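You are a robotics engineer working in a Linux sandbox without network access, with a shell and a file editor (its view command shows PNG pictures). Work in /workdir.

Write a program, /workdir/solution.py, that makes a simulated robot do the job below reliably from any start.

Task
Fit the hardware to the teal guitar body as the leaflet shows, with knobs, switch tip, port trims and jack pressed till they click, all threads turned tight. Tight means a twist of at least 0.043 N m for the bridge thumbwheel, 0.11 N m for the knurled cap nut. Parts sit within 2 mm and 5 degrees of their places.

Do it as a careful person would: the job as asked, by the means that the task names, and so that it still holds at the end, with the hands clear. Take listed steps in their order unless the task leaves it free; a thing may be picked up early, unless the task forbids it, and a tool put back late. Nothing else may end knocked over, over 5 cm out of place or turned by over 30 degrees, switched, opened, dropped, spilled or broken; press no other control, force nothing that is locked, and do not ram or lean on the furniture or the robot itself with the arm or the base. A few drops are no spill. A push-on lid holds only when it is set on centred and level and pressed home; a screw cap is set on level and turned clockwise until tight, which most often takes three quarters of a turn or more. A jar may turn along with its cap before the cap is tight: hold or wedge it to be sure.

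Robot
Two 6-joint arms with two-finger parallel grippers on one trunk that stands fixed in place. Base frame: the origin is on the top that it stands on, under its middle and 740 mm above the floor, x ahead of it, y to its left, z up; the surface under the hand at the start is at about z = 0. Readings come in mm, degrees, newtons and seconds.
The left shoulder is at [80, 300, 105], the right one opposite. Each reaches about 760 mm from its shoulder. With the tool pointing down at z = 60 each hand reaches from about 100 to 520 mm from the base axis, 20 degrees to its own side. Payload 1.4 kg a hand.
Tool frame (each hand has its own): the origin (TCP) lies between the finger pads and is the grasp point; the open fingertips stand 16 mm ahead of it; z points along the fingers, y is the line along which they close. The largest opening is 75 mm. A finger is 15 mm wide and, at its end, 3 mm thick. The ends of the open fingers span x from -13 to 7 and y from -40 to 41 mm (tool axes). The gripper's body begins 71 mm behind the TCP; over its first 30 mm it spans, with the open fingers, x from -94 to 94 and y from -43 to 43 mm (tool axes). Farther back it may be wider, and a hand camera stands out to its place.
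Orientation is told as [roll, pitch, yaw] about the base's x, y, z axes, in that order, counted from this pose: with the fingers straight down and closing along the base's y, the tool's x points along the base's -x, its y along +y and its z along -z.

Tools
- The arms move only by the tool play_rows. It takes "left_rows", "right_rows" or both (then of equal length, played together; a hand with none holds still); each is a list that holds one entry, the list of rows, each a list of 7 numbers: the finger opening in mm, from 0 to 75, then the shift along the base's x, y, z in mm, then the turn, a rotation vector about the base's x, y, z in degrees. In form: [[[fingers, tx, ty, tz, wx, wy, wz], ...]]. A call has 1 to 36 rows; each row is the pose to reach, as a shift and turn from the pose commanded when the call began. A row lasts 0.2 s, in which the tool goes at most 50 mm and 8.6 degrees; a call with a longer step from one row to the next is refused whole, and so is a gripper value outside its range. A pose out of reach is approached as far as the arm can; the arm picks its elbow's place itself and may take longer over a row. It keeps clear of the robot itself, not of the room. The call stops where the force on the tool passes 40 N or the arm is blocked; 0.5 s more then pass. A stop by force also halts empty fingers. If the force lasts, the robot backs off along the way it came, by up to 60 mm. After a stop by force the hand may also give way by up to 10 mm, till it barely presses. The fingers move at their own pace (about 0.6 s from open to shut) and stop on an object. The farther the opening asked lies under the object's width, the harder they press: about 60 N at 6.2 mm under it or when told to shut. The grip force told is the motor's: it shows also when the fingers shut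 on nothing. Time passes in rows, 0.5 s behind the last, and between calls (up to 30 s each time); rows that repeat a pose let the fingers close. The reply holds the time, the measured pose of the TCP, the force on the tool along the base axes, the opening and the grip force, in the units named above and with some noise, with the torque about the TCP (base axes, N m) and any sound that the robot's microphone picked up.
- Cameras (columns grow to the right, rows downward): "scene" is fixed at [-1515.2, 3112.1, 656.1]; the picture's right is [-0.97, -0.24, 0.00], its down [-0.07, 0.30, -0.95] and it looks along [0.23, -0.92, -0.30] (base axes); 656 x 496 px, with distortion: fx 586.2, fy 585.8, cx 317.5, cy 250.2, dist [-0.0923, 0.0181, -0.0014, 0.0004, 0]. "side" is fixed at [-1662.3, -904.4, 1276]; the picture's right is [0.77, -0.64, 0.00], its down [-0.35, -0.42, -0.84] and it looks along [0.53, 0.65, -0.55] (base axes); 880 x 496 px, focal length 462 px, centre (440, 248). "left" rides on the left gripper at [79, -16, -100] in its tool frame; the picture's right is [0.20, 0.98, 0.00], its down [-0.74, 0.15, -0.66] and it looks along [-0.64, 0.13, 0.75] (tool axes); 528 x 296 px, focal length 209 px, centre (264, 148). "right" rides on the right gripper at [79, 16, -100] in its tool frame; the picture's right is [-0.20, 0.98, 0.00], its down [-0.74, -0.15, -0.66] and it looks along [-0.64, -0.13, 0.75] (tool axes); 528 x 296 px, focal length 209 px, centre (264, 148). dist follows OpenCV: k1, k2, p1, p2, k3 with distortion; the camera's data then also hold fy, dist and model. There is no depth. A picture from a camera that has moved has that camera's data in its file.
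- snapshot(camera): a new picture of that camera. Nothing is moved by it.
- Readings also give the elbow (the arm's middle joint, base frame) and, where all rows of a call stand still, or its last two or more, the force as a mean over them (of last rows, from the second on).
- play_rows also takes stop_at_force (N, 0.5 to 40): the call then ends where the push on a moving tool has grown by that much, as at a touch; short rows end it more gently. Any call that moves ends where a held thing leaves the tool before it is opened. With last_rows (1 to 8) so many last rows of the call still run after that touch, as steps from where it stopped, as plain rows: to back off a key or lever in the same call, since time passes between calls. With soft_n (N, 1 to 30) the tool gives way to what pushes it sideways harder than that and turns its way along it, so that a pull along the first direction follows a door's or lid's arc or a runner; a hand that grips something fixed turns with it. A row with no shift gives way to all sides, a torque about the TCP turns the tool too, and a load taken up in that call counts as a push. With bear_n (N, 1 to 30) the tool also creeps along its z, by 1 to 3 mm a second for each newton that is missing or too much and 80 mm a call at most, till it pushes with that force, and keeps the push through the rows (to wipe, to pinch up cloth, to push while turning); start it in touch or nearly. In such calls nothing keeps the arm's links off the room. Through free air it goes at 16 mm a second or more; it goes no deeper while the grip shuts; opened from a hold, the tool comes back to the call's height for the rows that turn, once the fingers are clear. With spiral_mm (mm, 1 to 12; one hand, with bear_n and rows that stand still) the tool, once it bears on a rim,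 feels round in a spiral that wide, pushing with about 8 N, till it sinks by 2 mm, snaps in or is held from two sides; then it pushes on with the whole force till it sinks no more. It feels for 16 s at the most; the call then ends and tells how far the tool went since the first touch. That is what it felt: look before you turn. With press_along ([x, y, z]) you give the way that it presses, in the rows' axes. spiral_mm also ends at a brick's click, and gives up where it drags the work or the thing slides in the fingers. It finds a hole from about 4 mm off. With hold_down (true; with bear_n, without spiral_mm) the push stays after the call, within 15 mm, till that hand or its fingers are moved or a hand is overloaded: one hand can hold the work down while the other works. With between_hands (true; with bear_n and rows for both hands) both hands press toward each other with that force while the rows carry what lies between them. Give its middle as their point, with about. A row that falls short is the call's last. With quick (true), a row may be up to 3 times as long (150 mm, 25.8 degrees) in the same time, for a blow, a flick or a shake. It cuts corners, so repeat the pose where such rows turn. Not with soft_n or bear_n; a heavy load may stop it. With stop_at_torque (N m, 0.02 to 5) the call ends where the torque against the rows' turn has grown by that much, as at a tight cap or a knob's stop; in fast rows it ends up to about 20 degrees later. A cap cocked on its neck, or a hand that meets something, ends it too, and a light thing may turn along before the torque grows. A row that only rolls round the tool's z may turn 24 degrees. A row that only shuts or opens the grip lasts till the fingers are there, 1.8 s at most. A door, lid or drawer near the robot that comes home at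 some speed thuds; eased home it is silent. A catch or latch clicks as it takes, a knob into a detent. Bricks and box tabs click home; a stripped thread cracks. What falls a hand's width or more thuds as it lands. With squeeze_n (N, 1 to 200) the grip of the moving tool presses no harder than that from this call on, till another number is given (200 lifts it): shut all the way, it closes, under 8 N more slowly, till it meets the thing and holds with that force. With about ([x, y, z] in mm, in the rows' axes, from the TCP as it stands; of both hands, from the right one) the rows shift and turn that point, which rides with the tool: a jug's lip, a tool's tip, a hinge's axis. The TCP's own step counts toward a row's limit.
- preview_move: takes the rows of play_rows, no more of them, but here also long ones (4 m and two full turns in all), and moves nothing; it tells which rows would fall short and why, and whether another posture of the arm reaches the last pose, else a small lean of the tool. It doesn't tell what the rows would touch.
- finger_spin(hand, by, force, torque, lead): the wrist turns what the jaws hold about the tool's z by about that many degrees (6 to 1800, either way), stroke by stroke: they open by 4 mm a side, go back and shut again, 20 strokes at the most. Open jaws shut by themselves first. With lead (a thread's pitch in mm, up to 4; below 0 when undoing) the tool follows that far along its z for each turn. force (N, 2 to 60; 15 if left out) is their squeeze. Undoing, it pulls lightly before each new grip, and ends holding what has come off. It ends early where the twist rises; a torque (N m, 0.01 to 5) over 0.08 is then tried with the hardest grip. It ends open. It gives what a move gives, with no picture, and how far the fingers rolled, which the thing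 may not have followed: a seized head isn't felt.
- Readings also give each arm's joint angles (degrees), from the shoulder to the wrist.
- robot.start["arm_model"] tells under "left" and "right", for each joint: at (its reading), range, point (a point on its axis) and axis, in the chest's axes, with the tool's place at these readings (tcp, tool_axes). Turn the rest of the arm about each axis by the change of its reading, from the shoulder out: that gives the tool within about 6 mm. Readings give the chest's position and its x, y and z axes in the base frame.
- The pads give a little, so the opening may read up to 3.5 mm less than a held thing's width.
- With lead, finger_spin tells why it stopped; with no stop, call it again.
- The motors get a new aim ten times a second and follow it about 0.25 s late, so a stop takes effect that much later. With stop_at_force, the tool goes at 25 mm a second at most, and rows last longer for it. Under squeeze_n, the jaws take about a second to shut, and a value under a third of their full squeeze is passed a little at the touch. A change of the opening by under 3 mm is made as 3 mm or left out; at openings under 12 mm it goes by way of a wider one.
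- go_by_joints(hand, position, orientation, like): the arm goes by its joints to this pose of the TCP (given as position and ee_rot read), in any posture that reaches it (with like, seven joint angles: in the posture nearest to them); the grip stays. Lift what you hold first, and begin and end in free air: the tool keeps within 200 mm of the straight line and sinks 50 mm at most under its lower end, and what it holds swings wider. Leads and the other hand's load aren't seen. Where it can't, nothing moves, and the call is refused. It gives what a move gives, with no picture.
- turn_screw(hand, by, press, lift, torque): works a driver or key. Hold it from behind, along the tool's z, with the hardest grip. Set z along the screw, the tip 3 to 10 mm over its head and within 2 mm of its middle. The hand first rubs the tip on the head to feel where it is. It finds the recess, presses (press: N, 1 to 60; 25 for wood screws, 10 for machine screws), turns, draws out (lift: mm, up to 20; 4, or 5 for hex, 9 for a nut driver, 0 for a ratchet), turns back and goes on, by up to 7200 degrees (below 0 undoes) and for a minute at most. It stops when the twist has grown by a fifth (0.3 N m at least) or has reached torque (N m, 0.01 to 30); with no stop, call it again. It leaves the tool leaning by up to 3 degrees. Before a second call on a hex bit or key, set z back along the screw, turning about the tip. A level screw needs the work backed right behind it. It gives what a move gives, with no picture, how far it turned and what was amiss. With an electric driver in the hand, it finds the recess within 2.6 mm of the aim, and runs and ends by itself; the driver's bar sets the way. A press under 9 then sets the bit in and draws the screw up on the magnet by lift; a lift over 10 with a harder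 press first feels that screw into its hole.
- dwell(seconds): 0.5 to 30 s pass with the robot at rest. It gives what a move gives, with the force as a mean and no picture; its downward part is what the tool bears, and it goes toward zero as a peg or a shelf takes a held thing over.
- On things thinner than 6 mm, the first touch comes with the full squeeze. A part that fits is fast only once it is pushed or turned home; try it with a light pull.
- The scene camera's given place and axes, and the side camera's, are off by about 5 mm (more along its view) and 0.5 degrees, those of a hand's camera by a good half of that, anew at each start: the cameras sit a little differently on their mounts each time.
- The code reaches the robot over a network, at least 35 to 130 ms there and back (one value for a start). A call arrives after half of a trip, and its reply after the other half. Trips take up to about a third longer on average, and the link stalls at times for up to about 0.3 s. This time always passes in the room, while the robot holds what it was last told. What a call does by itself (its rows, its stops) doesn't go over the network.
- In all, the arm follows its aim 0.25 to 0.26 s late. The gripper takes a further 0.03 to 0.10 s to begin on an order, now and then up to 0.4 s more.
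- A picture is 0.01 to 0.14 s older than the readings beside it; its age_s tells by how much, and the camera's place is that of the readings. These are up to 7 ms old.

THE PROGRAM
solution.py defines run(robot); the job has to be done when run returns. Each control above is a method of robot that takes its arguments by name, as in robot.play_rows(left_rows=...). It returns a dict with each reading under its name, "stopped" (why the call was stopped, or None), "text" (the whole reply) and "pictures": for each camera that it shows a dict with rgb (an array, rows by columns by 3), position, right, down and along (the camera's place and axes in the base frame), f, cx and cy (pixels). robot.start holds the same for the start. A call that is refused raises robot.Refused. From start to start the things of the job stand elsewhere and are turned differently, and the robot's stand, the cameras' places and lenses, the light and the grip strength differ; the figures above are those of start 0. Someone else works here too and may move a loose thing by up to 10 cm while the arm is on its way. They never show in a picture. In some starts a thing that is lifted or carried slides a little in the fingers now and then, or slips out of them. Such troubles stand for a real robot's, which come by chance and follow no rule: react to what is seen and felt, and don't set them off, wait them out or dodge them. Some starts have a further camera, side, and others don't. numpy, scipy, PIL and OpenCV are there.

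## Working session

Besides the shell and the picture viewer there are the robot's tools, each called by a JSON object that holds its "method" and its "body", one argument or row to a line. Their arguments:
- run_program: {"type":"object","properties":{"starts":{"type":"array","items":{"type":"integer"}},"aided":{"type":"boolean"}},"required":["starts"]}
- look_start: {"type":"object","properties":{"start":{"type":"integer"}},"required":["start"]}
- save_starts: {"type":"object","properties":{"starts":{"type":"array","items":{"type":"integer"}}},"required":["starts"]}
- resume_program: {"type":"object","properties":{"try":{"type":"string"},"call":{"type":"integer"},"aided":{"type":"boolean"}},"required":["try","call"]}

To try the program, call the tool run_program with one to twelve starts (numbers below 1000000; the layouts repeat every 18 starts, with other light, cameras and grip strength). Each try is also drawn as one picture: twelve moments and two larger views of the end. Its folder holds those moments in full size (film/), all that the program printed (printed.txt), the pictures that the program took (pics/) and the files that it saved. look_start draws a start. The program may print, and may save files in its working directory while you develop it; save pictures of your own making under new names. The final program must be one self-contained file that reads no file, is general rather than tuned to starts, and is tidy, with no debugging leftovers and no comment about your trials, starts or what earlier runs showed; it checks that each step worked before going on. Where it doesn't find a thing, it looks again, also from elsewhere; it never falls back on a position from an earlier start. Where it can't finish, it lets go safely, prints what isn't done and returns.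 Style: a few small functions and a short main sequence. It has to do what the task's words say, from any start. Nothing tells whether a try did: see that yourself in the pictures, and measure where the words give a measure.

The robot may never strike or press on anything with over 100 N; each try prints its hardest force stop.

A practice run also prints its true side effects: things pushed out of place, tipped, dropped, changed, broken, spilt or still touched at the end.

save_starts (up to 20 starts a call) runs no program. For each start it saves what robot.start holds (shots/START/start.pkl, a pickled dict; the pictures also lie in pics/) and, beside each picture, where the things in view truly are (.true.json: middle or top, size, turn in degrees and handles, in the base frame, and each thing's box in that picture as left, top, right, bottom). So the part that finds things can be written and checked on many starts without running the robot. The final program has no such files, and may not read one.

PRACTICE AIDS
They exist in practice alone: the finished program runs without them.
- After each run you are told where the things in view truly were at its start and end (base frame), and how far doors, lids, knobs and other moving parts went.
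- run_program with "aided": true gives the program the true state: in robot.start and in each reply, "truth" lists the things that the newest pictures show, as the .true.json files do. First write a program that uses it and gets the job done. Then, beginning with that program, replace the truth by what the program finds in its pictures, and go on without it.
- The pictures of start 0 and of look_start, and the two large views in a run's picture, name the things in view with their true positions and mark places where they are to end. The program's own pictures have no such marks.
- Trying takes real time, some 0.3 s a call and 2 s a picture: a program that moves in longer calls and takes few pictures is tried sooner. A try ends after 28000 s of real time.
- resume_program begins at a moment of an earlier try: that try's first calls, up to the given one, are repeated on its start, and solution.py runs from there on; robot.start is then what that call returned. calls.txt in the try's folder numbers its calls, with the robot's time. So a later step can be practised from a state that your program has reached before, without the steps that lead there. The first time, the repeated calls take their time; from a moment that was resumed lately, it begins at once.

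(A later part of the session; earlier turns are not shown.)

```bash
cd /workdir; cat src/p9_main.py; cat src/p8a_plan.py; cat dev/wrap.py dev/x1.py
```

```text
# ------------------------------------------------------------------------------------ the job

PICKUP_SEATS = [Seat(kind, None, flat(*at, -10, 90), 10, 2.5, Fitting) for kind, at in zip((BLACK, SILVER), CAVITIES)]
PANEL_SEAT = Seat(PANEL, None, flat(*SLOT, -18), 18, 2.5, Fitting)
SEATS = [
    *PICKUP_SEATS,
    *[Seat(RING, seat, flat(z=10), seat.kind.height - 10, 2.5, Fitting) for seat in PICKUP_SEATS],
    Seat(TAILPIECE, None, flat(0, STUDS[0][1], 3.3, 90), 16.7, 2.5, Fitting),
    *[Seat(NUT, None, flat(*at, 11.2), 8.8, 7.4, Thread) for at in STUDS],
    *[Seat(WHEEL, None, flat(*at, 2.2), 17.8, 5.5, Thread) for at in POSTS],
    Seat(BRIDGE, None, flat(0, POSTS[0][1], 7.8, 90), 12.2, 2.5, Fitting),
    PANEL_SEAT,
    Seat(TIP, PANEL_SEAT, flat(*LEVER, 28), 9, 6.3, PushFit),
    *[Seat(KNOB, PANEL_SEAT, flat(*at, 22.3), 12.4, 9.4, PushFit) for at in SHAFTS],
    Seat(JACK, None, flat(*JACK_HOLE, -21), 21, 14, PushFit, 6),
    Seat(LARGE_TRIM, None, flat(*LARGE_PORT, -12), 12, 9, PushFit, 5),
    *[Seat(SMALL_TRIM, None, flat(*at, -12), 12, 9, PushFit, 5) for at in SMALL_PORTS]]


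def run(robot):
    cell, unsure = Cell(robot), []
    try:
        cell.survey()
        gather(cell)
        for seat in SEATS:
            if not fit_part(cell, seat):
                unsure.append(seat.kind.name)
    except Trouble as trouble:
        print(f'Stopped: {trouble}.')
    for arm in cell.arms:
        free_hand(cell, arm)
        with suppress(Trouble):
            cell.park(arm)
    undone = [seat.kind.name for seat in SEATS if seat not in cell.fitted]
    print(f"Not fitted: {', '.join(undone) or 'nothing'}. Fitted but not confirmed: {', '.join(unsure) or 'nothing'}.")


# ------------------------------------------------------------------------------------ planning

TILTS = (0, 7, 14, 21, 28, 34, 39, 43, 47, 50, 54, -10, -20, -28, -35, -41)
SKEWS = (15, -15, 28, -28, 38, -38, 50, -50, 62, -62)   # closing fingers turn a flat-sided part by this much
NO_WAY = 1e6


def turned(T, turns):
    return np.array([T @ flat(yaw=yaw) for yaw in np.arange(turns) * 360 / turns])


def opened(width, by):
    return np.minimum(width + by, 75)


def holds_of(grips, lying=np.eye(4), skew=0):
    """The ways to hold a resting part: its poses in the tool's frame, its widths there, and their costs."""
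    rows = [(inv(aimed(grip.point, grip.heading + skew, tilt) @ flat(-np.clip(tilt / 4, -4, 4.5), 0, -FINGERTIP)) @ lying,
             grip.width, grip.cost) for grip in grips for tilt in TILTS]
    return [np.array(column) for column in zip(*rows)]


def costs_at(arm, terrain, tools, gaps, headroom):
    """How hard it is for an arm to be at each of these poses, and above them, with the fingers at these openings."""
    joints, higher = (arm.gauge.joints_for(flat(z=z) @ tools) for z in (0, headroom))
    room, lean = np.minimum(arm.gauge.room(joints), arm.gauge.room(higher)), 180 - tilt_of(tools)
    fingers, palm, aloof = arm.clearances(terrain, joints, gaps, loaded=False)
    snug = terrain.clearance(carry(tools, finger_points(gaps[-1] + 6)[::2]), Terrain.NARROW) < -1.5
    return (0.3 * lean + 0.02 * lean ** 2 + 70 * ramp(room, 18, 0) ** 2 + 30 * snug + 40 * ramp(palm, 25, 0)
            + 150 * ramp(aloof, 28, -2) ** 2 + sum(80 * np.exp(-(norm(joints - goal) / 20) ** 2) for goal in arm.shunned)
            + NO_WAY * ((room < 1.5) | (fingers < -1.5) | (palm < 3) | (aloof < -2)))


def costs_of(arm, terrain, parts, holds, widths, opens, headroom=12):
    """The costs of having a part at each of these poses in each of these holds, with the fingers opened by so much."""
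    tools = parts[:, None] @ inv(holds)
    costs = np.full(tools.shape[:2], NO_WAY)
    likely = (tilt_of(tools) > 118) & (room_in(solve_joints(inv(arm.gauge.base) @ tools)) > 1)
    for width in set(widths):
        if (index := likely & (widths == width)).any():
            costs[index] = costs_at(arm, terrain, tools[index], opened(width, np.array(opens)), headroom)
    return costs


def slant_of(arm, parts, holds):
    """How flatly the hand's camera looks at a held part: run over drop."""
    rays = (parts[:, None] @ inv(holds) @ arm.gauge.mount - parts[:, None])[..., :3, 3]
    return norm(rays[..., :2]) / np.maximum(rays[..., 2], 20)


def free_spots(cell, terrain, radius):
    """Spots around the body where the bench was seen and nothing stands within a radius, in no order."""
    spots = raised_to(grid(np.arange(60, 500, 36), np.arange(-720, 721, 36)), 0)
    around = raised_to(grid(*[np.linspace(-1, 1, 7)] * 2), 0)
    around = spots[:, None] + around[norm(around) < 1.1] * radius
    seen = cell.scene.bare[tuple(np.int32((around[..., :2] - CORNER) // 10).T)].mean(0) > 0.8
    spots = spots[seen & (terrain.clearance(around, Terrain.WIDE) > -0.5) & (abs(spots[:, 1] - cell.body.pose[1, 3]) + radius < 660)]
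    return spots[np.random.default_rng(0).permutation(len(spots))]


def free_stops(cell, terrain, rest):
    """Poses in which a part could rest on the bench with room for the fingers, in all turns at each spot."""
    spots = free_spots(cell, terrain, rest.kind.radius + 14)[:110]
    return np.reshape([turned(flat(*spot), ROUND) @ rest.pose for spot in spots], (-1, 4, 4))


@dataclass
class Plan:
    """A move of a thing by an arm: the open tool's pose in the thing's frame, the load, and where that goes."""
    cost: float
    arm: Arm
    thing: Thing
    stance: np.ndarray
    gap: float
    load: Load
    target: np.ndarray = None
    direct: bool = False

    def to(self, targets, costs, direct):
        return replace(self, cost=self.cost + costs.min(), target=targets[costs.argmin()], direct=direct)


def plans_to_take(arm, terrain, thing, skews=()):
    """For each hold the easiest way to take a thing in it, as yet with nowhere to go."""
    rest, doubt, options = thing.rest, 200 * ramp(thing.place.merit, 0.3, 0.1), []
    sources = turned(thing.pose @ inv(rest.pose), rest.turns) @ rest.pose
    holds, widths, extras = holds_of(rest.grips, rest.pose)
    for skew in (0, *skews):
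        loose, by = holds_of(rest.grips, rest.pose, skew)[0], 75 if skew else 13
        slewing = 80 + 2 * abs(skew) + 2 * widths * abs(np.tan(np.radians(skew))) if skew else 0
        costs, gaps = costs_of(arm, terrain, sources, loose, widths, [by]) + extras + slewing + doubt, opened(widths, by)
        stances = inv(thing.pose) @ sources[costs.argmin(0)] @ inv(loose)
        options.append([Plan(cost, arm, thing, stance, gap, Load(rest, hold, width))
                        for cost, stance, gap, hold, width in zip(costs.min(0), stances, gaps, holds, widths)])
    return [min(plans, key=lambda plan: plan.cost) for plans in zip(*options)]


def plans_by_stops(cell, terrains, things, puts):
    """Moves to spots from where a part is brought on more easily; puts holds each arm's costs of that for each hold."""
    rest = things[0].rest
    stops, (holds, widths, extras) = free_stops(cell, terrains[cell.arms[0]], rest), holds_of(rest.grips, rest.pose)
    if not len(stops):
        return

    @cache
    def at_stops(arm, index):
        return costs_of(arm, terrains[arm], stops, holds[[index]], widths[[index]], [13])[:, 0]

    onward = np.min([at_stops(arm, index) + extras[index] + costs[index]
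                     for arm, costs in puts.items() for index in np.argsort(costs)[:12]], 0)
    onward = np.tile(onward.reshape(-1, rest.turns, ROUND // rest.turns).min(1), rest.turns).ravel()
    onward += 60 + 25 * ramp(stops[:, 0, 3], 150, 60)
    for arm, terrain in terrains.items():
        for thing in things:
            takes = plans_to_take(arm, terrain, thing, SKEWS * (rest.turns == 2))
            yield from (takes[index].to(stops, at_stops(arm, index) + onward, False)
                        for index in np.argsort([plan.cost for plan in takes])[:16] if takes[index].cost < NO_WAY)


def plan_move(cell, things, goals, headroom, any_grip=False):
    """The easiest move that takes one of these parts, which rest alike, to one of the goals or else on the way there."""
    holds, widths, extras = holds_of(things[0].rest.grips, things[0].rest.pose)
    terrains = {arm: cell.terrain(arm) for arm in cell.arms}
    barred = NO_WAY * (extras >= OFF_CENTRE) * (not any_grip)
    puts = {arm: 1.5 * costs_of(arm, terrains[arm], goals, holds, widths, (4, 9), headroom) + barred
            + 35 * np.maximum(slant_of(arm, goals, holds) - 0.84, 0) for arm in cell.arms}
    plans = [plan.to(goals, costs, True) for arm in cell.arms for thing in things
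             for plan, costs in zip(plans_to_take(arm, terrains[arm], thing), puts[arm].T)]
    if min(plan.cost for plan in plans) > 110:
        plans += plans_by_stops(cell, terrains, things, {arm: costs.min(0) for arm, costs in puts.items()})
    return min(plans, key=lambda plan: plan.cost)


def plan_righting(cell, thing):
    """The move that takes an upset part to just above a free spot, turned as near upright as the hand can."""
    angles = grid(range(0, 360, 30), (-61, -50, -35, -20, 0, 20, 35, 45, 55, 61), (-55, -42, 0, 42, 55))
    turns, heights, plans = np.array([aimed((0, 0, 0), *three) for three in angles]), np.array([17, 23, 29, 36, 44, 54]), []
    for arm in cell.arms:
        terrain = cell.terrain(arm, thing)
        takes, spots = plans_to_take(arm, terrain, thing), free_spots(cell, terrain, thing.kind.radius + 20)
        spots = spots[np.argsort(abs(norm(spots - arm.gauge.shoulder[:3, 3]) - 370) + 0.5 * abs(spots[:, 0] - 300))[:24:3]]
        tools = np.array([[flat(*spot[:2], z) @ turns for z in heights] for spot in spots]).reshape(-1, 4, 4)
        for width in {plan.load.width for plan in takes if len(spots)}:
            costs = costs_of(arm, terrain, tools, np.eye(4)[None], np.array([width]), [13]).reshape(len(spots), len(heights), -1)
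            for plan in [plan for plan in takes if plan.load.width == width]:
                parts = turns @ plan.load.hold
                drops = heights[:, None] + carry(parts, thing.kind.points)[..., 2].min(1)
                total = costs + 8 * tilt_of(parts) + 3 * abs(angles[:, 2]) + 10 * abs(drops) + NO_WAY * (drops < -1)
                plans.append(plan.to(tools[[total.argmin()]] @ plan.load.hold, total.min(keepdims=True), False))
    if not plans:
        raise Trouble('there is no room on the bench')
    return min(plans, key=lambda plan: plan.cost)


def cost_to_take(cell, thing):
    return min(plan.cost for arm in cell.arms for plan in plans_to_take(arm, cell.terrain(arm, thing), thing))


SWEEP, RUN_UP = 80, 22   # how far a held ring sweeps sideways, and how far it first slides in lengthwise


def plan_sweep(cell, thing):
    """The move of a pickup ring to beside a small part, from where its long side can sweep that within reach."""
    terrain, radius, goals = cell.scene.terrain(), thing.kind.radius, []
    for side in (1, -1):
        lane = grid(np.arange(-50 - radius, SWEEP + radius, 5), side * np.arange(12, -80 - RUN_UP, -5), [0])
        goals += [turned(way @ flat(-27 - radius, (-33 - RUN_UP) * side, 3), 2) for way in turned(thing.pose, ROUND)
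                  if carry(way, (SWEEP, 0, 0))[0] > 60
                  and terrain.clearance(carry(way, lane[norm(lane) > radius + 6]), Terrain.NARROW) > -1
                  and cost_to_take(cell, *things_at(thing.rest, way @ flat(SWEEP - 4))) < 150]
    plan = goals and plan_move(cell, cell.scene.loose(RING), np.concatenate(goals), 25, any_grip=True)
    if not plan or plan.cost >= NO_WAY:
        raise Trouble(f'a {thing.kind.name} is out of reach')
    return plan


def plan_shove(cell, thing):
    """The arm, the pose of its shut fingers and the shift that best push a hemmed-in part into the open."""
    holds, widths, _ = holds_of([Grip((0, 0, 2), heading, 0) for heading in range(0, 360, 30)])
    before, level, options = {arm: cell.terrain(arm) for arm in cell.arms}, thing.place.pose, [(NO_WAY,)]
    cell.scene.remove([thing])
    after = {arm: cell.terrain(arm) for arm in cell.arms}
    for way in turned(level, ROUND):
        outline = raised_to(carry(inv(way) @ thing.pose, thing.kind.points)[:, :2], 1)
        back = outline[outline[:, 0] < outline[:, 0].min() + 1.5].mean(0)
        for length in (30, 55, 80):
            lane = 0.85 * outline[::3] + grid(np.arange(10, length + 1, 5), [0], [0])[:, None]
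            if after[cell.arms[0]].clearance(carry(way, lane), Terrain.NARROW).min() < 0:
                break
            tips = np.array([way @ flat(back[0] - 10 + along, back[1]) for along in np.linspace(0, length + 6, 5)])
            onward = min(cost_to_take(cell, *things_at(thing.rest, pose(length * way[:3, 0]) @ level)), 400) + length
            for arm in cell.arms:
                costs = np.maximum(costs_of(arm, before[arm], tips[:1], holds, widths, [0]),
                                   costs_of(arm, after[arm], tips, holds, widths, [0])).max(0)
                options.append((costs.min() + onward, arm, tips[0] @ inv(holds[costs.argmin()]), (length + 6) * way[:3, 0]))
    cell.scene.things.append(thing)
    cost, *shove = min(options, key=lambda option: option[0])
    note('SHOVE', thing.kind.name, cost, shove[2:])  # dev
    if cost >= NO_WAY:
        raise Trouble(f'the {thing.kind.name} is out of reach')
    return shove


def plan_aside(cell, arm):
    """A near pose on the bench in which the held part can be put down."""
    terrain = cell.terrain(arm)
    stops = free_stops(cell, terrain, arm.load.rest)
    if not len(stops):
        raise Trouble('there is no room on the bench')
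    costs = costs_of(arm, terrain, stops, arm.load.hold[None], np.array([arm.load.width]), [13])[:, 0]
    return stops[np.argmin(costs + 0.1 * norm(stops[:, :3, 3] - arm.part[:3, 3]))]


STRIDE = 4   # degrees between neighbouring stances


def stances(cell, T, grip, by):
    """For each arm and tilt: the tool's poses for a grip, clockwise round the upright axis of T, and their costs."""
    holds, widths, _ = holds_of([grip])
    parts = turned(T, 360 // STRIDE)[::-1]
    for arm in cell.arms:
        costs = costs_of(arm, cell.terrain(arm), parts, holds, widths, [by])
        yield from ((arm, parts @ inv(hold), column) for hold, column in zip(holds, costs.T))


def plan_tap(cell, top):
    """The arm and the tool's pose with which the shut fingers best press on a point."""
    arm, tools, costs = min(stances(cell, top, Grip((0, 0, 1), 0, 0), 0), key=lambda stance: stance[2].min())
    if costs.min() >= NO_WAY:
        raise Trouble('there is no room to press')
    return arm, tools[costs.argmin()]


def plan_stroke(cell, thing):
    """The arm and the row of tool poses that make the longest easy stroke on a nut."""
    runs = []
    for arm, tools, costs in stances(cell, thing.pose, thing.kind.grips[0], 9):
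        for first in range(len(costs)):
            index = np.arange(first, first + 200 // STRIDE) % len(costs)
            index = index[:np.argmax(np.r_[costs[index], NO_WAY] > 150)]
            runs.append((np.sum(1 / (1 + costs[index] / 60)), arm, tools[index]))
    _, arm, tools = max(runs, key=lambda run: run[0])
    if len(tools) < 5:
        raise Trouble(f'there is no room to turn the {thing.kind.name}')
    return arm, tools


# ======== development wrapper
import pickle as _pk, time as _time, os as _os, traceback as _tb, zlib as _zl
_LOG, _TXT, _DUMPS, _T0 = [], [], [], _time.time()
_STATE = dict(base=0, resume=RESUME_FILE)


def _fmt(v):
    if isinstance(v, np.ndarray): return '[' + ' '.join(_fmt(x) for x in v) + ']'
    if isinstance(v, (float, np.floating)): return '%.2f' % v if abs(v) < 10 else '%.1f' % v
    if isinstance(v, (tuple, list)): return '(' + ' '.join(_fmt(x) for x in v) + ')'
    return str(v)


def note(*a):
    _TXT.append('%d %s' % (_STATE['base'] + len(_LOG) - 1, ' '.join(map(_fmt, a))))


def dump(cell, arm, view, **more):
    things = [(t.kind.name, t.pose, t.rest is not None, None if t.shape is None else min(p.points[:, 2].min() for p in t.shape)) for t in cell.scene.things]
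    _DUMPS.append(dict(call=_STATE['base'] + len(_LOG) - 1, arm=arm.name, camera=view.camera, tool=arm.tool, gap=arm.gap, things=things, joints=arm.joints,
                       load=arm.load and (arm.load.kind.name, arm.load.hold), **more))


class _Pick(_pk.Pickler):
    def persistent_id(self, o):
        if isinstance(o, _Robot) or o is _STATE.get('robot'): return ('robot',)
        if isinstance(o, Kind): return ('kind', o.name)
        if isinstance(o, Seat): return ('seat', SEATS.index(o))
        if isinstance(o, Rest): return ('rest', RESTS.index(o))
        if isinstance(o, type) and o.__name__ in _OWN: return ('class', o.__name__)
        if isinstance(o, dict) and o is _STATE.get('outlooks'): return ('outlooks',)


class _Unpick(_pk.Unpickler):
    def persistent_load(self, p):
        if p[0] == 'robot': return _STATE['robot']
        if p[0] == 'kind': return next(k for k in globals().values() if isinstance(k, Kind) and k.name == p[1])
        if p[0] == 'seat': return SEATS[p[1]]
        if p[0] == 'rest': return RESTS[p[1]]
        if p[0] == 'class': return globals()[p[1]]


_OWN = [k for k, v in list(globals().items()) if isinstance(v, type) and v.__module__ == Trouble.__module__]


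def checkpoint(cell, name=''):
    n = _STATE['base'] + len(_LOG) - 1
    _STATE['outlooks'] = cell.outlooks
    note('CHECKPOINT', name, 'real %.0f' % (_time.time() - _T0), 'cpu %.0f' % _time.process_time())
    with open('ck%04d.pkl' % n, 'wb') as f: _Pick(f).dump(cell)


def restore(path, robot):
    _STATE['robot'] = robot
    import io
    cell = _Unpick(io.BytesIO(path) if isinstance(path, bytes) else open(path, 'rb')).load()
    if robot is not None:
        robot.start = dict(robot.start, pictures={n: dict(rgb=np.zeros((296, 528, 3), np.uint8), f=209, cx=264, cy=148) for n in SHOULDERS})
        cell.outlooks = {a: outlooks(a) for a in cell.arms}
    return cell


class _Robot:
    def __init__(self, robot):
        self._robot, self.start, self.Refused = robot, robot.start, robot.Refused
        self._keep('start', {}, robot.start)

    def _keep(self, name, k, r):
        r = dict(r); r['pictures'] = {c: {a: b for a, b in p.items() if a != 'rgb'} for c, p in r.get('pictures', {}).items()}
        _LOG.append((name, k, r))
        extra = [l for l in r.get('text', '').split('\n') if name != 'start' and name != 'snapshot' and not l.startswith(('time', 'left_', 'right_', 'chest', 'head pan')) and 'joints allow' not in l]
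        if extra: note('TEXT', name, ' | '.join(extra)[:400])

    def __getattr__(self, name):
        def call(**k):
            r = getattr(self._robot, name)(**k)
            self._keep(name, k, r)
            return r
        return call


_run = run


def run(robot):
    import builtins
    def _print(*a):
        note('PRINT', *a); 'Mishap' in str(a) or builtins.print(*a)
    globals()['print'] = _print
    try:
        robot = _STATE['robot'] = _Robot(robot)
        if _STATE['resume']:
            _STATE['base'] = RESUME_CALL
            resumed(restore(_STATE['resume'], robot))
        else:
            (globals().get('trial') or _run)(robot)
    except BaseException:
        builtins.print(_tb.format_exc()[-700:]); note(_tb.format_exc())
    finally:
        note('END real %.0f cpu %.0f' % (_time.time() - _T0, _time.process_time()))
        _pk.dump((_STATE['base'], _LOG, _DUMPS), open('log.pkl', 'wb'))
        open('log.txt', 'w').write('\n'.join(_TXT) + '\n')
def trial(robot):
    cell = Cell(robot)
    cell.survey()
    checkpoint(cell, 'survey')
    resumed(cell)


def resumed(cell):
    if not cell.fitted: gather(cell)
    for k, seat in enumerate(SEATS):
        if seat in cell.fitted or seat.host and seat.host not in cell.fitted: continue
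        try:
            if not fit_part(cell, seat): print('unconfirmed', seat.kind.name)
        except Trouble as t:
            print('FAILED', t)
            for arm in cell.arms:
                if arm.load:
                    arm.lift(40); cell.park(arm); release(arm)
        checkpoint(cell, seat.kind.name)
    arm = cell.arms[0]
    for _ in range(2): cell.look_at(arm, near(cell.body.pose, 130))
    for arm in cell.arms: cell.park(arm)
```

```bash
cd /workdir; cat src/p6_arm.py src/p7_cell.py
```

```text
# ------------------------------------------------------------------------------------ the arms

SOFTNESS = np.array([0.13, 0.13, 0.13, 3.3, 3.3, 3.3])   # degrees that each joint yields to 1 N m
UNREAD_FLEX = 0.15                                       # mm that the tool seems to sink under 1 N
LIFTS = np.outer((0, 5, 10, 16, 24, 35, 50), (0, -1, 0, 0, 0, 0))
SWERVES = np.random.default_rng(0).normal((0, -20, 0, 0, 0, 0), (20, 20, 25, 25, 20, 30), (200, 6))
DETOURS = [*LIFTS, *sorted(SWERVES, key=norm)]           # how far the joints leave the straight way at its middle
ALONG = np.linspace(0, 1, 80)
BENT = np.maximum(LOWEST, (-180, -180, 27, -180, -180, -180))   # the lower limits, with the elbow never straight


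# The robot's left half, as its controller keeps off it: boxes with a round margin.
TRUNK = [((61, 208, 15), (61, 392, 15), 49), ((60, 300, 0), (60, 300, 129), 60),
         ((0, 0, 0), (0, 0, 900), 31), ((0, 0, 6), (0, 0, 6), 57)]


def off_trunk(points):
    """How far each set of points is from the robot's trunk."""
    points = np.where([0, 1, 0], abs(points), points)
    return np.min([norm(points - points.clip(least, most)).min(-1) - margin for least, most, margin in TRUNK], 0)


def read_pose(reply, name):
    T = flat(*reply[name + '_position'])
    T[:3, :3] = Rotation.from_euler('xyz', reply[name + '_ee_rot'], degrees=True).as_matrix()
    return T @ DOWN


def camera_pose(picture):
    T = flat(*picture['position'])
    T[:3, :3] = Rotation.from_matrix(np.array([picture[axis] for axis in ('right', 'down', 'along')]).T).as_matrix()
    return T


@dataclass
class Load:
    """A part taken up from a rest; hold is its pose in the tool's frame, felt tells if a touch has confirmed that."""
    rest: Rest
    hold: np.ndarray
    width: float
    felt: bool = False

    @property
    def kind(self):
        return self.rest.kind


class Arm:
    """One arm. All poses that it takes and gives are true ones, as far as the gauge and the last look tell."""

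    def __init__(self, robot, name):
        self.robot, self.name, self.side = robot, name, 1 if name == 'left' else -1
        mount = inv(read_pose(robot.start, name)) @ camera_pose(robot.start['pictures'][name])
        self.gauge = Gauge(SHOULDERS[name], mount)
        self.joints, self.ways, self.correction = np.zeros(6), np.zeros(6), np.eye(4)
        self.opening, self.load, self.clicks, self.cast = 75, None, 0, np.array([4.75, 0, 0])
        self.last_goal, self.shunned = np.zeros(6), []
        self.take(robot.start)

    def take(self, reply):
        self.reading, self.gap = read_pose(reply, self.name), reply[self.name + '_finger_gap']
        self.force, self.moment = np.array(reply[self.name + '_ft_force']), np.array(reply[self.name + '_moment'])
        self.clicks += any(sound in str(reply.get('heard')) for sound in ('snap', 'click'))
        self.went_by(solve_joints(inv(self.gauge.shoulder) @ self.reading))

    def went_by(self, joints):
        """Follows which side of its play each joint is on."""
        self.ways, self.joints = np.clip(self.ways + (joints - self.joints) / 0.12, -1, 1), joints

    @property
    def tool(self):
        return self.correction @ self.gauge.frames(self.joints, self.ways)[-1, 0]

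    @property
    def camera(self):
        return self.tool @ self.gauge.mount

    @property
    def part(self):
        return self.tool @ self.load.hold

    def view(self):
        """A new picture, with the hand itself left out."""
        view = View(self.robot.snapshot(camera=self.name)['pictures'][self.name], self.camera)
        if len(self.gauge.finger_sightings) < 8 and not self.load:
            self.see_fingers(view)
        view = view.behind([(hand_shape(self.gap), self.tool)], 2 if self.gauge.finger_sightings else 8)
        self.cast = view.balance(self.cast)
        return view

    def see_fingers(self, view):
        """Learns how the camera sits on the hand."""
        model = [(hand_shape(self.gap), self.tool)]
        match = fit(view, model, view.camera, (3, 3, 5, 0.3, 0.3, 0.3), (9, 6, 4, 3, 2, 1.5))
        note('fingers', match.support, match.count, twist(inv(view.camera) @ match.move @ view.camera))  # dev
        if match.support > 0.5:
            self.gauge.finger_sightings.append((inv(match.move @ self.tool) @ view.camera, self.gauge.weight(match)))
            if not self.gauge.sightings:
                adjust([self.gauge], 3)
            view.camera = self.camera

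    def play(self, steps, **options):
        """Plays shifts and turns from where the tool is; gives the reply."""
        rows = [[float(self.opening), *map(float, step)] for step in steps]
        try:
            reply = self.robot.play_rows(**{self.name + '_rows': [rows]}, **options)
        except self.robot.Refused as refusal:
            raise Trouble(f'a move was refused: {refusal}') from refusal
        self.take(reply)
        return reply

    def steps_by(self, path):
        return [step_to(self.reading, T) for T in self.gauge.shoulder @ chain(path)[-1]]

    def joints_for(self, tools):
        """The readings at which the tool will have these poses when it comes straight from here."""
        tools = inv(self.correction) @ tools
        ways = np.clip(self.ways + (self.gauge.joints_for(tools, self.ways) - self.joints) / 0.12, -1, 1)
        return self.gauge.joints_for(tools, ways)

    def reach(self, tool, pace=12, **options):
        """Goes straight to a pose, by pace mm a row; gives the reply."""
        joints = self.joints_for(tool)
        if self.gauge.room(joints)[0] < 0:
            raise Trouble('a pose is out of reach')
        step = self.steps_by(joints)[0]
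        count = int(min(max(norm(step[:3]) / pace, norm(step[3:]) / 5), 34)) + 1
        return self.play([step * min(k / count, 1) for k in range(1, count + 2)], **options)

    def rise(self, height):
        """Moves the command straight up or down, also while the tool presses on something."""
        self.check(self.reach(flat(z=height) @ self.tool, 6))

    def push(self, distance, lag=0, give=3.3):
        """Lowers the tool by distance, or until its lag behind the command has grown to give; gives the lag."""
        end = self.tool[2, 3] - distance
        while (left := self.tool[2, 3] - end) > 0.5 and lag < give - 0.7:
            step = max(min(left + 0.4, give - lag), 1.5)
            lag += step - self.tool[2, 3]
            self.rise(-step)
            lag = max(lag + self.tool[2, 3], -1)
            note('push', step, 'left', self.tool[2, 3] - end, 'lag', lag, self.force)  # dev
        return lag

    def strained(self, tool, point, force):
        """The command under which the tool, held up in a pose, presses straight down at a point with a force."""
        joints = self.gauge.joints_for(inv(self.correction) @ tool, self.ways)[0]
        frames = self.gauge.frames(joints)[:6, 0]
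        axes = np.einsum('jab,jb->ja', frames[:, :3, :3], AXES)
        joints = joints + SOFTNESS * (np.cross(point - frames[:, :3, 3], (0, 0, -force / 1000)) * axes).sum(1)
        return self.gauge.shoulder @ chain(joints)[-1][0]

    def press(self, point, most):
        """Presses down at a point, harder where nothing gives, up to a force or a click; then eases off."""
        start, clicks, force, command = self.tool, self.clicks, 7, self.reading

        def aim(height, push):
            target = self.strained(flat(z=self.tool[2, 3] - start[2, 3] + height) @ start, point, push)
            self.check(self.play([step_to(command, target) * share for share in (0.3, 0.6, 0.9, 1, 1)]))
            return target

        for _ in range(14):
            height = self.tool[2, 3]
            command = aim(-0.7, force)
            stalled = height - self.tool[2, 3] < 1.4
            note('press', force, self.tool[2, 3] - start[2, 3], step_to(start, self.tool)[:2], self.force, self.clicks - clicks)  # dev
            if self.clicks > clicks or self.force[2] > 33 or stalled and force >= most:
                break
            force += 5 * stalled
        aim(1 + UNREAD_FLEX * force, 0)

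    def settle(self, tool, tolerance=0.5, tries=5):
        """Goes to a pose and corrects till it is there."""
        size = np.inf
        for _ in range(tries):
            miss = step_to(self.tool, tool)
            before, size = size, norm(miss * (1, 1, 0.6, 0.8, 0.8, 0.8))
            if size < tolerance:
                break
            if size > max(4, 0.75 * before):
                raise Trouble(f'the {self.name} hand is held up')
            self.check(self.reach(stepped(self.tool, miss * (1 if size > 2 else 0.7))))

    def grip(self, opening, **options):
        self.opening = opening
        return self.play([np.zeros(6)], **options)

    def check(self, reply):
        if 'out of reach' in reply['text']:
            self.shunned.append(self.last_goal)
            raise Trouble(f'the {self.name} arm fell short')
        if reply['stopped']:
            raise Trouble(f"the {self.name} arm was stopped: {reply['stopped']}")
        if self.load and self.gap < self.load.width - 4:
            raise Trouble(f'the {self.load.kind.name} slipped out')

    def above(self, joints, height):
        """The posture higher up: straight up where the arm can, else by its shoulder."""
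        joints = np.ravel(joints)
        tool = self.gauge.frames(joints)[-1, 0]
        straight = self.gauge.joints_for(flat(z=height) @ tool)[0]
        lift = np.degrees(height / norm(tool[:2, 3] - self.gauge.shoulder[:2, 3]))
        return straight if self.gauge.room(straight) > 2 else joints - (0, lift, 0, 0, 0, 0)

    def clearances(self, terrain, joints, gaps, margin=Terrain.NARROW, loaded=True):
        """For each posture: how high the fingers with their load, and the rest of the arm, are above the terrain,
        and how far the hand is from the trunk."""
        frames, read = self.gauge.frames(joints), self.gauge.shoulder @ chain(joints)[-1]
        fingers, palm = finger_points(*np.ravel(gaps)), palm_points(-16 * self.side)
        aloof = off_trunk(read[:, None, :3, 3]) - 100
        close = read[aloof < 130]
        aloof[aloof < 130] = np.minimum(off_trunk(carry(close, fingers[::7])), off_trunk(carry(close, palm)) + 3)
        if self.load and loaded:
            fingers = np.vstack([fingers, carry(self.load.hold, self.load.kind.points[::3])])
        links = np.concatenate([carry(frames[2], np.linspace(0, (245, 0, 60), 7)), carry(frames[4], [(0, 0, 0)])], 1)
        return (terrain.clearance(carry(frames[-1], fingers), margin),
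                np.minimum(terrain.clearance(carry(frames[-1], palm), Terrain.WIDE),
                           terrain.clearance(links, Terrain.VERY_WIDE) - 40), aloof)

    def ways_to(self, goal):
        """Rows of joint angles that lead to a goal, each with the size of its detour; the straighter ones first."""
        ends, offsets = np.array([self.joints, goal]), self.gauge.state[0]
        least = np.minimum(np.maximum(BENT, LOWEST - offsets) + 3, ends.min(0))
        most = np.maximum(np.minimum(HIGHEST, HIGHEST - offsets) - 3, ends.max(0))
        for detour in DETOURS:
            share = ALONG ** 2 * (3 - 2 * ALONG) if detour.any() else ALONG
            arch = np.minimum(1.2 * np.sin(np.pi * ALONG), 1)
            path = np.clip(self.joints + np.outer(share, goal - self.joints) + np.outer(arch, detour), least, most)
            if chain(path * (0, 1, 1, 1, 1, 1))[4][8:-8, 0, 3].min() > 40:
                yield path, norm(detour)

    def path_to(self, terrain, goal, margin=25):
        """A way by the joints that keeps clear of everything, with no more of a detour than it needs."""
        best, lowest = None, np.inf
        for path, detour in self.ways_to(goal):
            clear = np.array(self.clearances(terrain, path, max(self.gap, self.opening), Terrain.WIDE))
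            first, last = clear[:, :1] - 4, clear[:, -1:] - 4
            needed = np.minimum(margin, np.minimum(first.clip(-4) + 150 * ALONG, last.clip(-4) + 150 * (1 - ALONG)))
            lack = (needed - clear).clip(0, 60).sum()
            if (clear > np.minimum(first, last).clip(None, 8)).all() and lack + 0.3 * detour < lowest:
                best, lowest = path, lack + 0.3 * detour
            if lack == 0:
                break
        if best is None:
            self.shunned.append(goal)
            raise Trouble('no free way was found')
        return best

    def follow(self, path, **options):
        """Moves along rows of joint angles, or till it is stopped; gives the last reply."""
        tools = chain(path)[-1]
        steps = twist(inv(tools[:-1]) @ tools[1:])
        rows = np.r_[0, np.cumsum(np.maximum(norm(steps[:, :3]) / 36, norm(steps[:, 3:]) / 6.8) + 1e-6)]
        count = int(rows[-1]) + 3
        at = np.interp(np.arange(1, count + 1), [0, 2, count - 2, count], [0, 1, rows[-1] - 1, rows[-1]]
                       if count > 4 else np.array([0, 2, count - 2, count]) * rows[-1] / count)
        path = np.array([np.interp(at, rows, column) for column in path.T]).T
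        for part in np.array_split(path, count // 23 + 1):
            steps = self.steps_by(part)
            for joints in part[:-1]:
                self.went_by(joints)
            reply = self.play([steps[0] / 2, *steps, steps[-1]], **options)
            if reply['stopped'] or 'out of reach' in reply['text']:
                break
        return reply

    def travel(self, terrain, goal):
        self.correction, self.last_goal = np.eye(4), goal
        self.check(self.follow(self.path_to(terrain, goal)))

    def pass_through(self, tools, **options):
        """Moves through a row of poses near the place last looked at; gives the last reply."""
        return self.follow(np.array([self.joints, *self.gauge.joints_for(inv(self.correction) @ tools, self.ways)]), **options)

    def lift(self, height):
        self.check(self.reach(self.correction @ self.gauge.frames(self.above(self.joints, height))[-1, 0]))

    def outlines(self):
        """The arm as solids that the other one has to keep off."""
        frames = self.gauge.frames(self.joints)[:, 0]
        box = grid(*[(-45, 45)] * 3)
        return [carry(frames[-1], np.vstack([palm_points(0), finger_points(75)])),
                *[np.vstack([a[:3, 3] + box, b[:3, 3] + box]) for a, b in zip(frames[1:4], frames[2:5])]]


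# ------------------------------------------------------------------------------------ looking around

SURVEY_CELLS = raised_to(grid(np.arange(40, 720, 25), np.arange(-1000, 1001, 25)), 10)


def near(T, radius):
    return ramp(norm(SURVEY_CELLS[:, :2] - T[:2, 3]), radius + 25, radius - 25)


def outlooks(arm, count=900):
    """Tool poses from which to look around, how well each shows each cell of the bench, and how fresh it is."""
    random, tools, covers = np.random.default_rng(0), [], []
    view = View(arm.robot.start['pictures'][arm.name], arm.gauge.mount).behind([(hand_shape(12), np.eye(4))], 14)
    while len(tools) < count:
        swing, radius, z, turn, tilt, bank = random.uniform((-70, 200, 120, -100, -35, -25), (100, 520, 260, 100, 30, 25))
        base = arm.gauge.shoulder @ flat(yaw=swing * arm.side)
        tool = aimed((*carry(base, (radius, 0, 0))[:2], z), swing * arm.side + turn, tilt, bank)
        if room_in(solve_joints(inv(arm.gauge.shoulder) @ tool)) > 8:
            view.camera = tool @ arm.gauge.mount
            rays = SURVEY_CELLS - view.camera[:3, 3]
            shown = view.shows(view.project(SURVEY_CELLS), 22) & (view.depth(SURVEY_CELLS) > 50)
            tools.append(tool)
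            covers.append(shown * ramp(norm(rays), 540, 260) * ramp(-rays[:, 2] / norm(rays), 0.3, 0.6))
    return np.array(tools), np.array(covers, np.float32), np.ones(count)


class Cell:
    """Both arms and what they know of the bench. One arm works at a time, the other is parked."""

    def __init__(self, robot):
        self.arms = [Arm(robot, name) for name in SHOULDERS]
        self.scene = Scene([arm.gauge for arm in self.arms])
        self.outlooks = {arm: outlooks(arm) for arm in self.arms}
        self.unseen, self.parked, self.fitted, self.fallen = np.ones(len(SURVEY_CELLS)), set(), {}, set()

    @property
    def body(self):
        return self.scene.find(BODY)[0]

    @property
    def clicks(self):
        return sum(arm.clicks for arm in self.arms)

    def terrain(self, arm, thing=None):
        """What an arm has to keep clear of, with the other one where it is parked; an upset thing to take does not count."""
        others = [solid for other in self.parked - {arm} for solid in other.outlines()]
        return self.scene.terrain(others, thing if thing and thing.upset else None)

    def park(self, arm):
        if arm not in self.parked:
            arm.travel(self.terrain(arm), np.array([100 * arm.side, 0, 90, 70, 0, 0]))
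            self.parked.add(arm)

    def travel(self, arm, joints):
        for other in self.arms:
            if other is not arm:
                self.park(other)
        self.parked.discard(arm)
        arm.travel(self.terrain(arm), joints)

    def look(self, arm):
        """Takes a picture and learns all that it shows; gives the view and the places seen."""
        arm.correction = np.eye(4)
        view = arm.view()
        around = view.behind([(arm.load.kind.shape, arm.part)], 5) if arm.load else view
        seen = self.scene.update(arm, around)
        view.camera = arm.camera
        note('look', arm.name, arm.joints, arm.gauge.camera_doubt(arm.joints), len(seen))  # dev
        dump(self, arm, view)  # dev
        return view, seen

    def look_out(self, arm, worth, least=0):
        """Looks from an outlook that is near and worth much, and more than least; gives the view."""
        tools, covers, fresh = self.outlooks[arm]
        joints, worth = arm.gauge.joints_for(tools), worth * fresh
        order = np.argsort(-worth * np.sqrt(arm.gauge.camera_doubt(joints)[1]) / (200 + norm(joints - arm.joints)))[:200]
        clear = np.min(arm.clearances(self.terrain(arm), joints[order], 75, Terrain.WIDE), 0)
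        for best in order[(clear > 55) & (arm.gauge.room(joints[order]) > 3) & (worth[order] > least)][:5]:
            fresh[best] *= 0.2
            try:
                arm.opening = arm.opening if arm.load else 75 if len(arm.gauge.finger_sightings) < 4 else 12
                self.travel(arm, joints[best])
            except Trouble:
                continue
            view, _ = self.look(arm)
            self.unseen *= 1 - 0.95 * covers[best]
            return view
        return None

    def look_at(self, arm, wanted, least=0):
        return self.look_out(arm, self.outlooks[arm][1] @ wanted, least)

    def find_body(self):
        teal = np.zeros(len(SURVEY_CELLS))
        for arm in [self.arms[k // 3 % 2] for k in range(18)]:
            view = self.look_at(arm, (self.unseen + 0.1) * (SURVEY_CELLS[:, 0] > 150) + 20 * teal)
            if self.scene.find(BODY):
                return arm
            if view:
                pixels = view.project(SURVEY_CELLS)
                teal = np.where(view.shows(pixels), view.at(view.teal(), pixels), teal)
        raise Trouble('the guitar body was not found')

    def sweep(self, arm, wanted, least, done=lambda: False):
        """Looks over those of the wanted cells that were not seen lately."""
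        for _ in range(14):
            if done() or not self.look_at(arm, self.unseen * wanted, least):
                break

    def study_islands(self, done, around, radius):
        """Looks at each unexplained patch within a radius so that all of it is in the picture."""
        tried = np.zeros((0, 2))
        while not done() and len(tried) < 16:
            choices = []
            for island in self.scene.islands():
                tries = (norm(tried - island.mean(0)) < 50).sum()
                wanted = (norm(SURVEY_CELLS[:, None, :2] - island).min(1) < 20) & (near(around, radius + 40) > 0)
                for arm in self.arms if tries < 3 and wanted.any() else []:
                    worth = self.outlooks[arm][1][:, wanted].min(1)
                    urge = worth.max() * min(len(island), 12) * 0.3 ** tries * (1 if arm in self.parked else 2)
                    choices.append((urge, arm, worth, island.mean(0)))
            if not choices:
                break
            _, arm, worth, middle = max(choices, key=lambda choice: choice[0])
            note('island', middle, worth.max())  # dev
            tried = np.vstack([tried, middle])
            self.look_out(arm, worth ** 2)

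    def survey(self):
        """Finds the body, gauges each arm by it, and looks the bench over."""
        first = self.find_body()
        self.unseen[:] = 1
        for arm in sorted(self.arms, key=lambda arm: arm is not first):
            for _ in range(10):
                if sum(sighting[0] is self.body.place for sighting in arm.gauge.sightings) < 5:
                    self.look_at(arm, near(self.body.pose, 130))
            self.sweep(arm, near(self.body.pose, 680) * (0.2 + 0.8 * (SURVEY_CELLS[:, 1] * arm.side > 0)), 5)
        self.study_islands(lambda: not any(map(self.scene.lacking, STOCK)), self.body.pose, 900)

    def look_around(self, around, radius, done=lambda: False):
        """Looks anew at the bench within a radius of a pose, and at its unexplained patches."""
        self.unseen[:] = 1
        for arm in sorted(self.arms, key=lambda arm: (arm in self.parked, -arm.side * around[1, 3])):
            self.sweep(arm, near(around, radius), 4, done)
        self.study_islands(done, around, radius)

    def hunt(self, kind, around, seats):
        """Looks from several sides for a part that has fallen near a pose."""
        hunt = Hunt(self.scene, kind, around, seats)
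        for count in range(9):
            wanted = near(hunt.best.pose, 40) if hunt.best and count % 3 else near(around, 70 + 15 * count)
            arm = max(self.arms, key=lambda arm: (self.outlooks[arm][1] @ wanted).max() * (1 if arm in self.parked else 1.2))
            if view := self.look_at(arm, wanted):
                hunt.add(view)
            if hunt.merit > 0.6:
                break
        note('HUNT', kind.name, count, hunt.merit, *(hunt.best and (hunt.best.pose[:3, 3], tilt_of(hunt.best.pose), tilt_of(hunt.best.rest.pose), hunt.best.upset) or ()))  # dev
        if hunt.merit > 0.3:
            self.scene.remove([thing for thing in self.scene.things if thing.rest and thing not in hunt.others and clash(thing, hunt.best)])
            self.scene.things += [hunt.best] * self.scene.lacking(kind)

    def search(self, kind, around, seats=()):
        """Makes sure that a loose thing of a kind is known: if none is, looks in ever wider circles around a pose."""
        for radius in (130, 330, 1500):
            if kind in self.fallen and self.scene.lacking(kind) and radius < 1500:
                self.hunt(kind, around, seats)
            if not self.scene.loose(kind):
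                self.look_around(around, radius, lambda: bool(self.scene.loose(kind)))
            if self.scene.loose(kind):
                return
            self.fallen.add(kind)
        raise Trouble(f'no {kind.name} was found')
```

```bash
cd /workdir; ls runs | tail -30; grep -n "TRY jack\|PROBE jack\|WIGGLE\|PRINT\|PLAN jack" runs/026_start57/log.txt | cut -c1-200 | tail -60
```

```text
022_start36
022_start54
022_start72
023_start54
024_start54
025_start54
026_start55
026_start56
026_start57
026_start58
026_start59
026_start60
026_start61
026_start62
026_start63
026_start64
026_start65
026_start90
027_start73
027_start74
027_start75
027_start76
027_start77
027_start78
027_start79
027_start80
028_start74
028_start77
028_start78
028_start80
317:150 WIGGLE 3 6.13 5.50 [-0.95 0.32 5.50 0.11 8.57 0.04]
321:154 WIGGLE 5 5.60 5.71 [-1.43 -0.44 5.71 -0.04 9.27 -0.02]
582:346 WIGGLE 3 8.92 0.59 [-0.78 -0.44 0.59 -0.02 -0.27 0.05]
994:922 PRINT Mishap: the right hand is held up.
998:925 PRINT Mishap: the switch tip is gone.
1337:1198 PLAN jack right 130.7 True 39.0 41.5 [217.6 -665.9] 35
1360:1223 PROBE jack 2.44 [0.13 -0.04 -0.99] [-2.74 -3.27 23.4 -0.51 -0.15 -0.15] [0.30 1.00 2.30]
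1369:1231 TRY jack 0 [0.00 0.00] [0.55 -1.95 20.3 -1.02 0.05 0.22] 21.1 [-1.90 2.00 4.00]
1377:1237 TRY jack 1 [-0.27 0.97] [-0.38 -0.60 20.4 -0.42 -0.01 -0.03] 21.1 [1.00 0.50 2.70]
1388:1247 TRY jack 2 [-0.15 1.17] [-0.06 -0.39 20.5 -0.48 -0.17 -0.12] 21.1 [-0.10 0.70 4.00]
1400:1259 TRY jack 3 [-0.22 1.51] [0.91 -0.07 20.9 -0.97 -0.19 0.22] 21.1 [-0.40 1.10 3.70]
1412:1268 TRY jack 4 [-0.52 1.80] [-0.88 -0.22 20.5 -0.50 -0.01 -0.09] 21.1 [1.20 1.60 0.40]
1424:1277 TRY jack 5 [-0.40 1.91] [0.05 -1.28 20.3 -1.37 0.03 0.65] 21.1 [0.50 0.40 3.80]
1436:1289 PROBE jack 0.33 [0.14 -0.03 -0.99] [-2.14 -3.30 21.3 -0.26 -0.59 0.25] [-0.10 0.60 3.20]
1445:1297 TRY jack 6 [-0.47 2.00] [-0.54 -0.17 20.2 -0.86 0.36 -0.13] 21.0 [-0.90 -0.40 1.70]
1454:1304 TRY jack 7 [-0.19 2.14] [-0.04 -1.33 19.9 -1.14 0.20 0.07] 21.0 [0.20 0.20 3.60]
1466:1314 TRY jack 8 [-0.18 2.19] [-0.15 2.00 20.8 -0.43 -0.23 0.44] 21.0 [0.10 1.10 3.00]
1478:1324 TRY jack 9 [-0.16 2.05] [-0.70 -0.34 20.1 -0.70 -0.13 0.00] 21.0 [0.20 0.60 2.60]
1490:1333 TRY jack 10 [-0.09 2.09] [0.12 -0.91 20.3 -1.06 0.38 0.52] 21.0 [-0.50 0.20 3.60]
1499:1340 TRY jack 11 [-0.10 2.13] [-0.48 -0.97 19.9 -0.95 0.06 0.19] 21.0 [0.10 0.20 3.40]
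1511:1352 PROBE jack 2.20 [0.12 -0.03 -0.99] [-3.35 -2.05 23.2 0.05 0.18 -0.05] [-1.60 -1.40 0.10]
1523:1364 TRY jack 12 [-0.30 2.19] [-0.42 -0.01 18.1 -0.56 -0.02 0.04] 21.1 [0.00 -0.30 2.30]
1532:1372 TRY jack 13 [-0.27 2.22] [-1.20 -0.04 18.4 -0.89 0.15 0.41] 21.1 [0.00 -2.00 0.70]
1545:1384 TRY jack 14 [-0.19 2.24] [-0.23 -0.78 17.8 -0.44 -0.08 0.17] 21.1 [0.10 -0.30 2.20]
1549:1388 WIGGLE 3 18.0 17.6 [0.46 -1.88 17.6 -0.90 -0.08 -0.08]
1553:1392 WIGGLE 5 18.5 17.8 [0.45 -1.05 17.8 -0.91 -0.20 0.40]
1565:1401 TRY jack 15 [-0.17 2.26] [-1.01 -0.26 18.1 -0.68 0.03 -0.01] 21.1 [0.60 -0.30 1.90]
1578:1413 TRY jack 16 [-0.11 2.28] [-0.22 -0.96 17.7 -0.39 0.27 0.16] 21.1 [-1.20 -0.60 2.10]
1582:1417 WIGGLE 3 17.8 18.0 [-0.28 -0.24 18.0 -0.91 0.21 0.15]
1586:1421 WIGGLE 5 18.4 17.8 [-0.38 -0.88 17.8 -0.64 0.33 0.15]
1599:1434 TRY jack 17 [-0.09 2.29] [-0.10 -0.36 17.9 -0.55 0.02 0.13] 21.1 [-1.40 0.90 1.20]
1603:1438 WIGGLE 3 18.0 17.9 [0.29 -0.51 17.9 -0.78 -0.18 -0.09]
1607:1442 WIGGLE 5 18.1 17.9 [-0.05 -0.81 17.9 -0.82 0.19 0.29]
1608:1442 PRINT Mishap: the jack did not go in.
1624:1450 PLAN jack right 192.0 False 0.00 0.00 [352.3 -67.9] 35
1638:1462 PRINT Mishap: the right arm was stopped: stopped in row 12 (right hand): the held thing left the tool; the commanded pose is now the measured one.
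1656:1466 PLAN jack left 190.7 False 0.00 0.00 [201.8 93.0] 35
1685:1489 PLAN jack right 130.7 True 39.0 41.5 [360.6 6.76] 35
1709:1512 PROBE jack 0.55 [0.14 -0.04 -0.99] [-2.48 -4.97 21.5 -0.92 -0.44 0.75] [-0.30 0.70 3.40]
1721:1524 TRY jack 0 [0.00 0.00] [0.52 -1.10 20.5 -1.13 -0.09 0.29] 21.0 [-0.90 0.20 4.60]
1734:1537 TRY jack 1 [-0.26 0.55] [-0.33 -0.37 18.3 -0.59 -0.02 -0.19] 21.0 [-0.70 -0.50 0.60]
1743:1543 TRY jack 2 [-0.24 0.91] [1.02 0.39 21.1 -0.97 -0.28 0.10] 21.0 [0.30 0.50 3.80]
1752:1551 TRY jack 3 [-0.52 0.87] [-0.72 -0.49 19.8 -0.23 0.14 0.12] 21.0 [1.30 -0.20 1.30]
1765:1563 TRY jack 4 [-0.39 1.01] [-0.53 -0.42 17.7 -0.84 -0.04 0.05] 21.0 [-0.10 -1.20 0.20]
1771:1569 WIGGLE 3 17.5 10.4 [-1.17 0.36 10.4 -0.39 -0.30 0.37]
```

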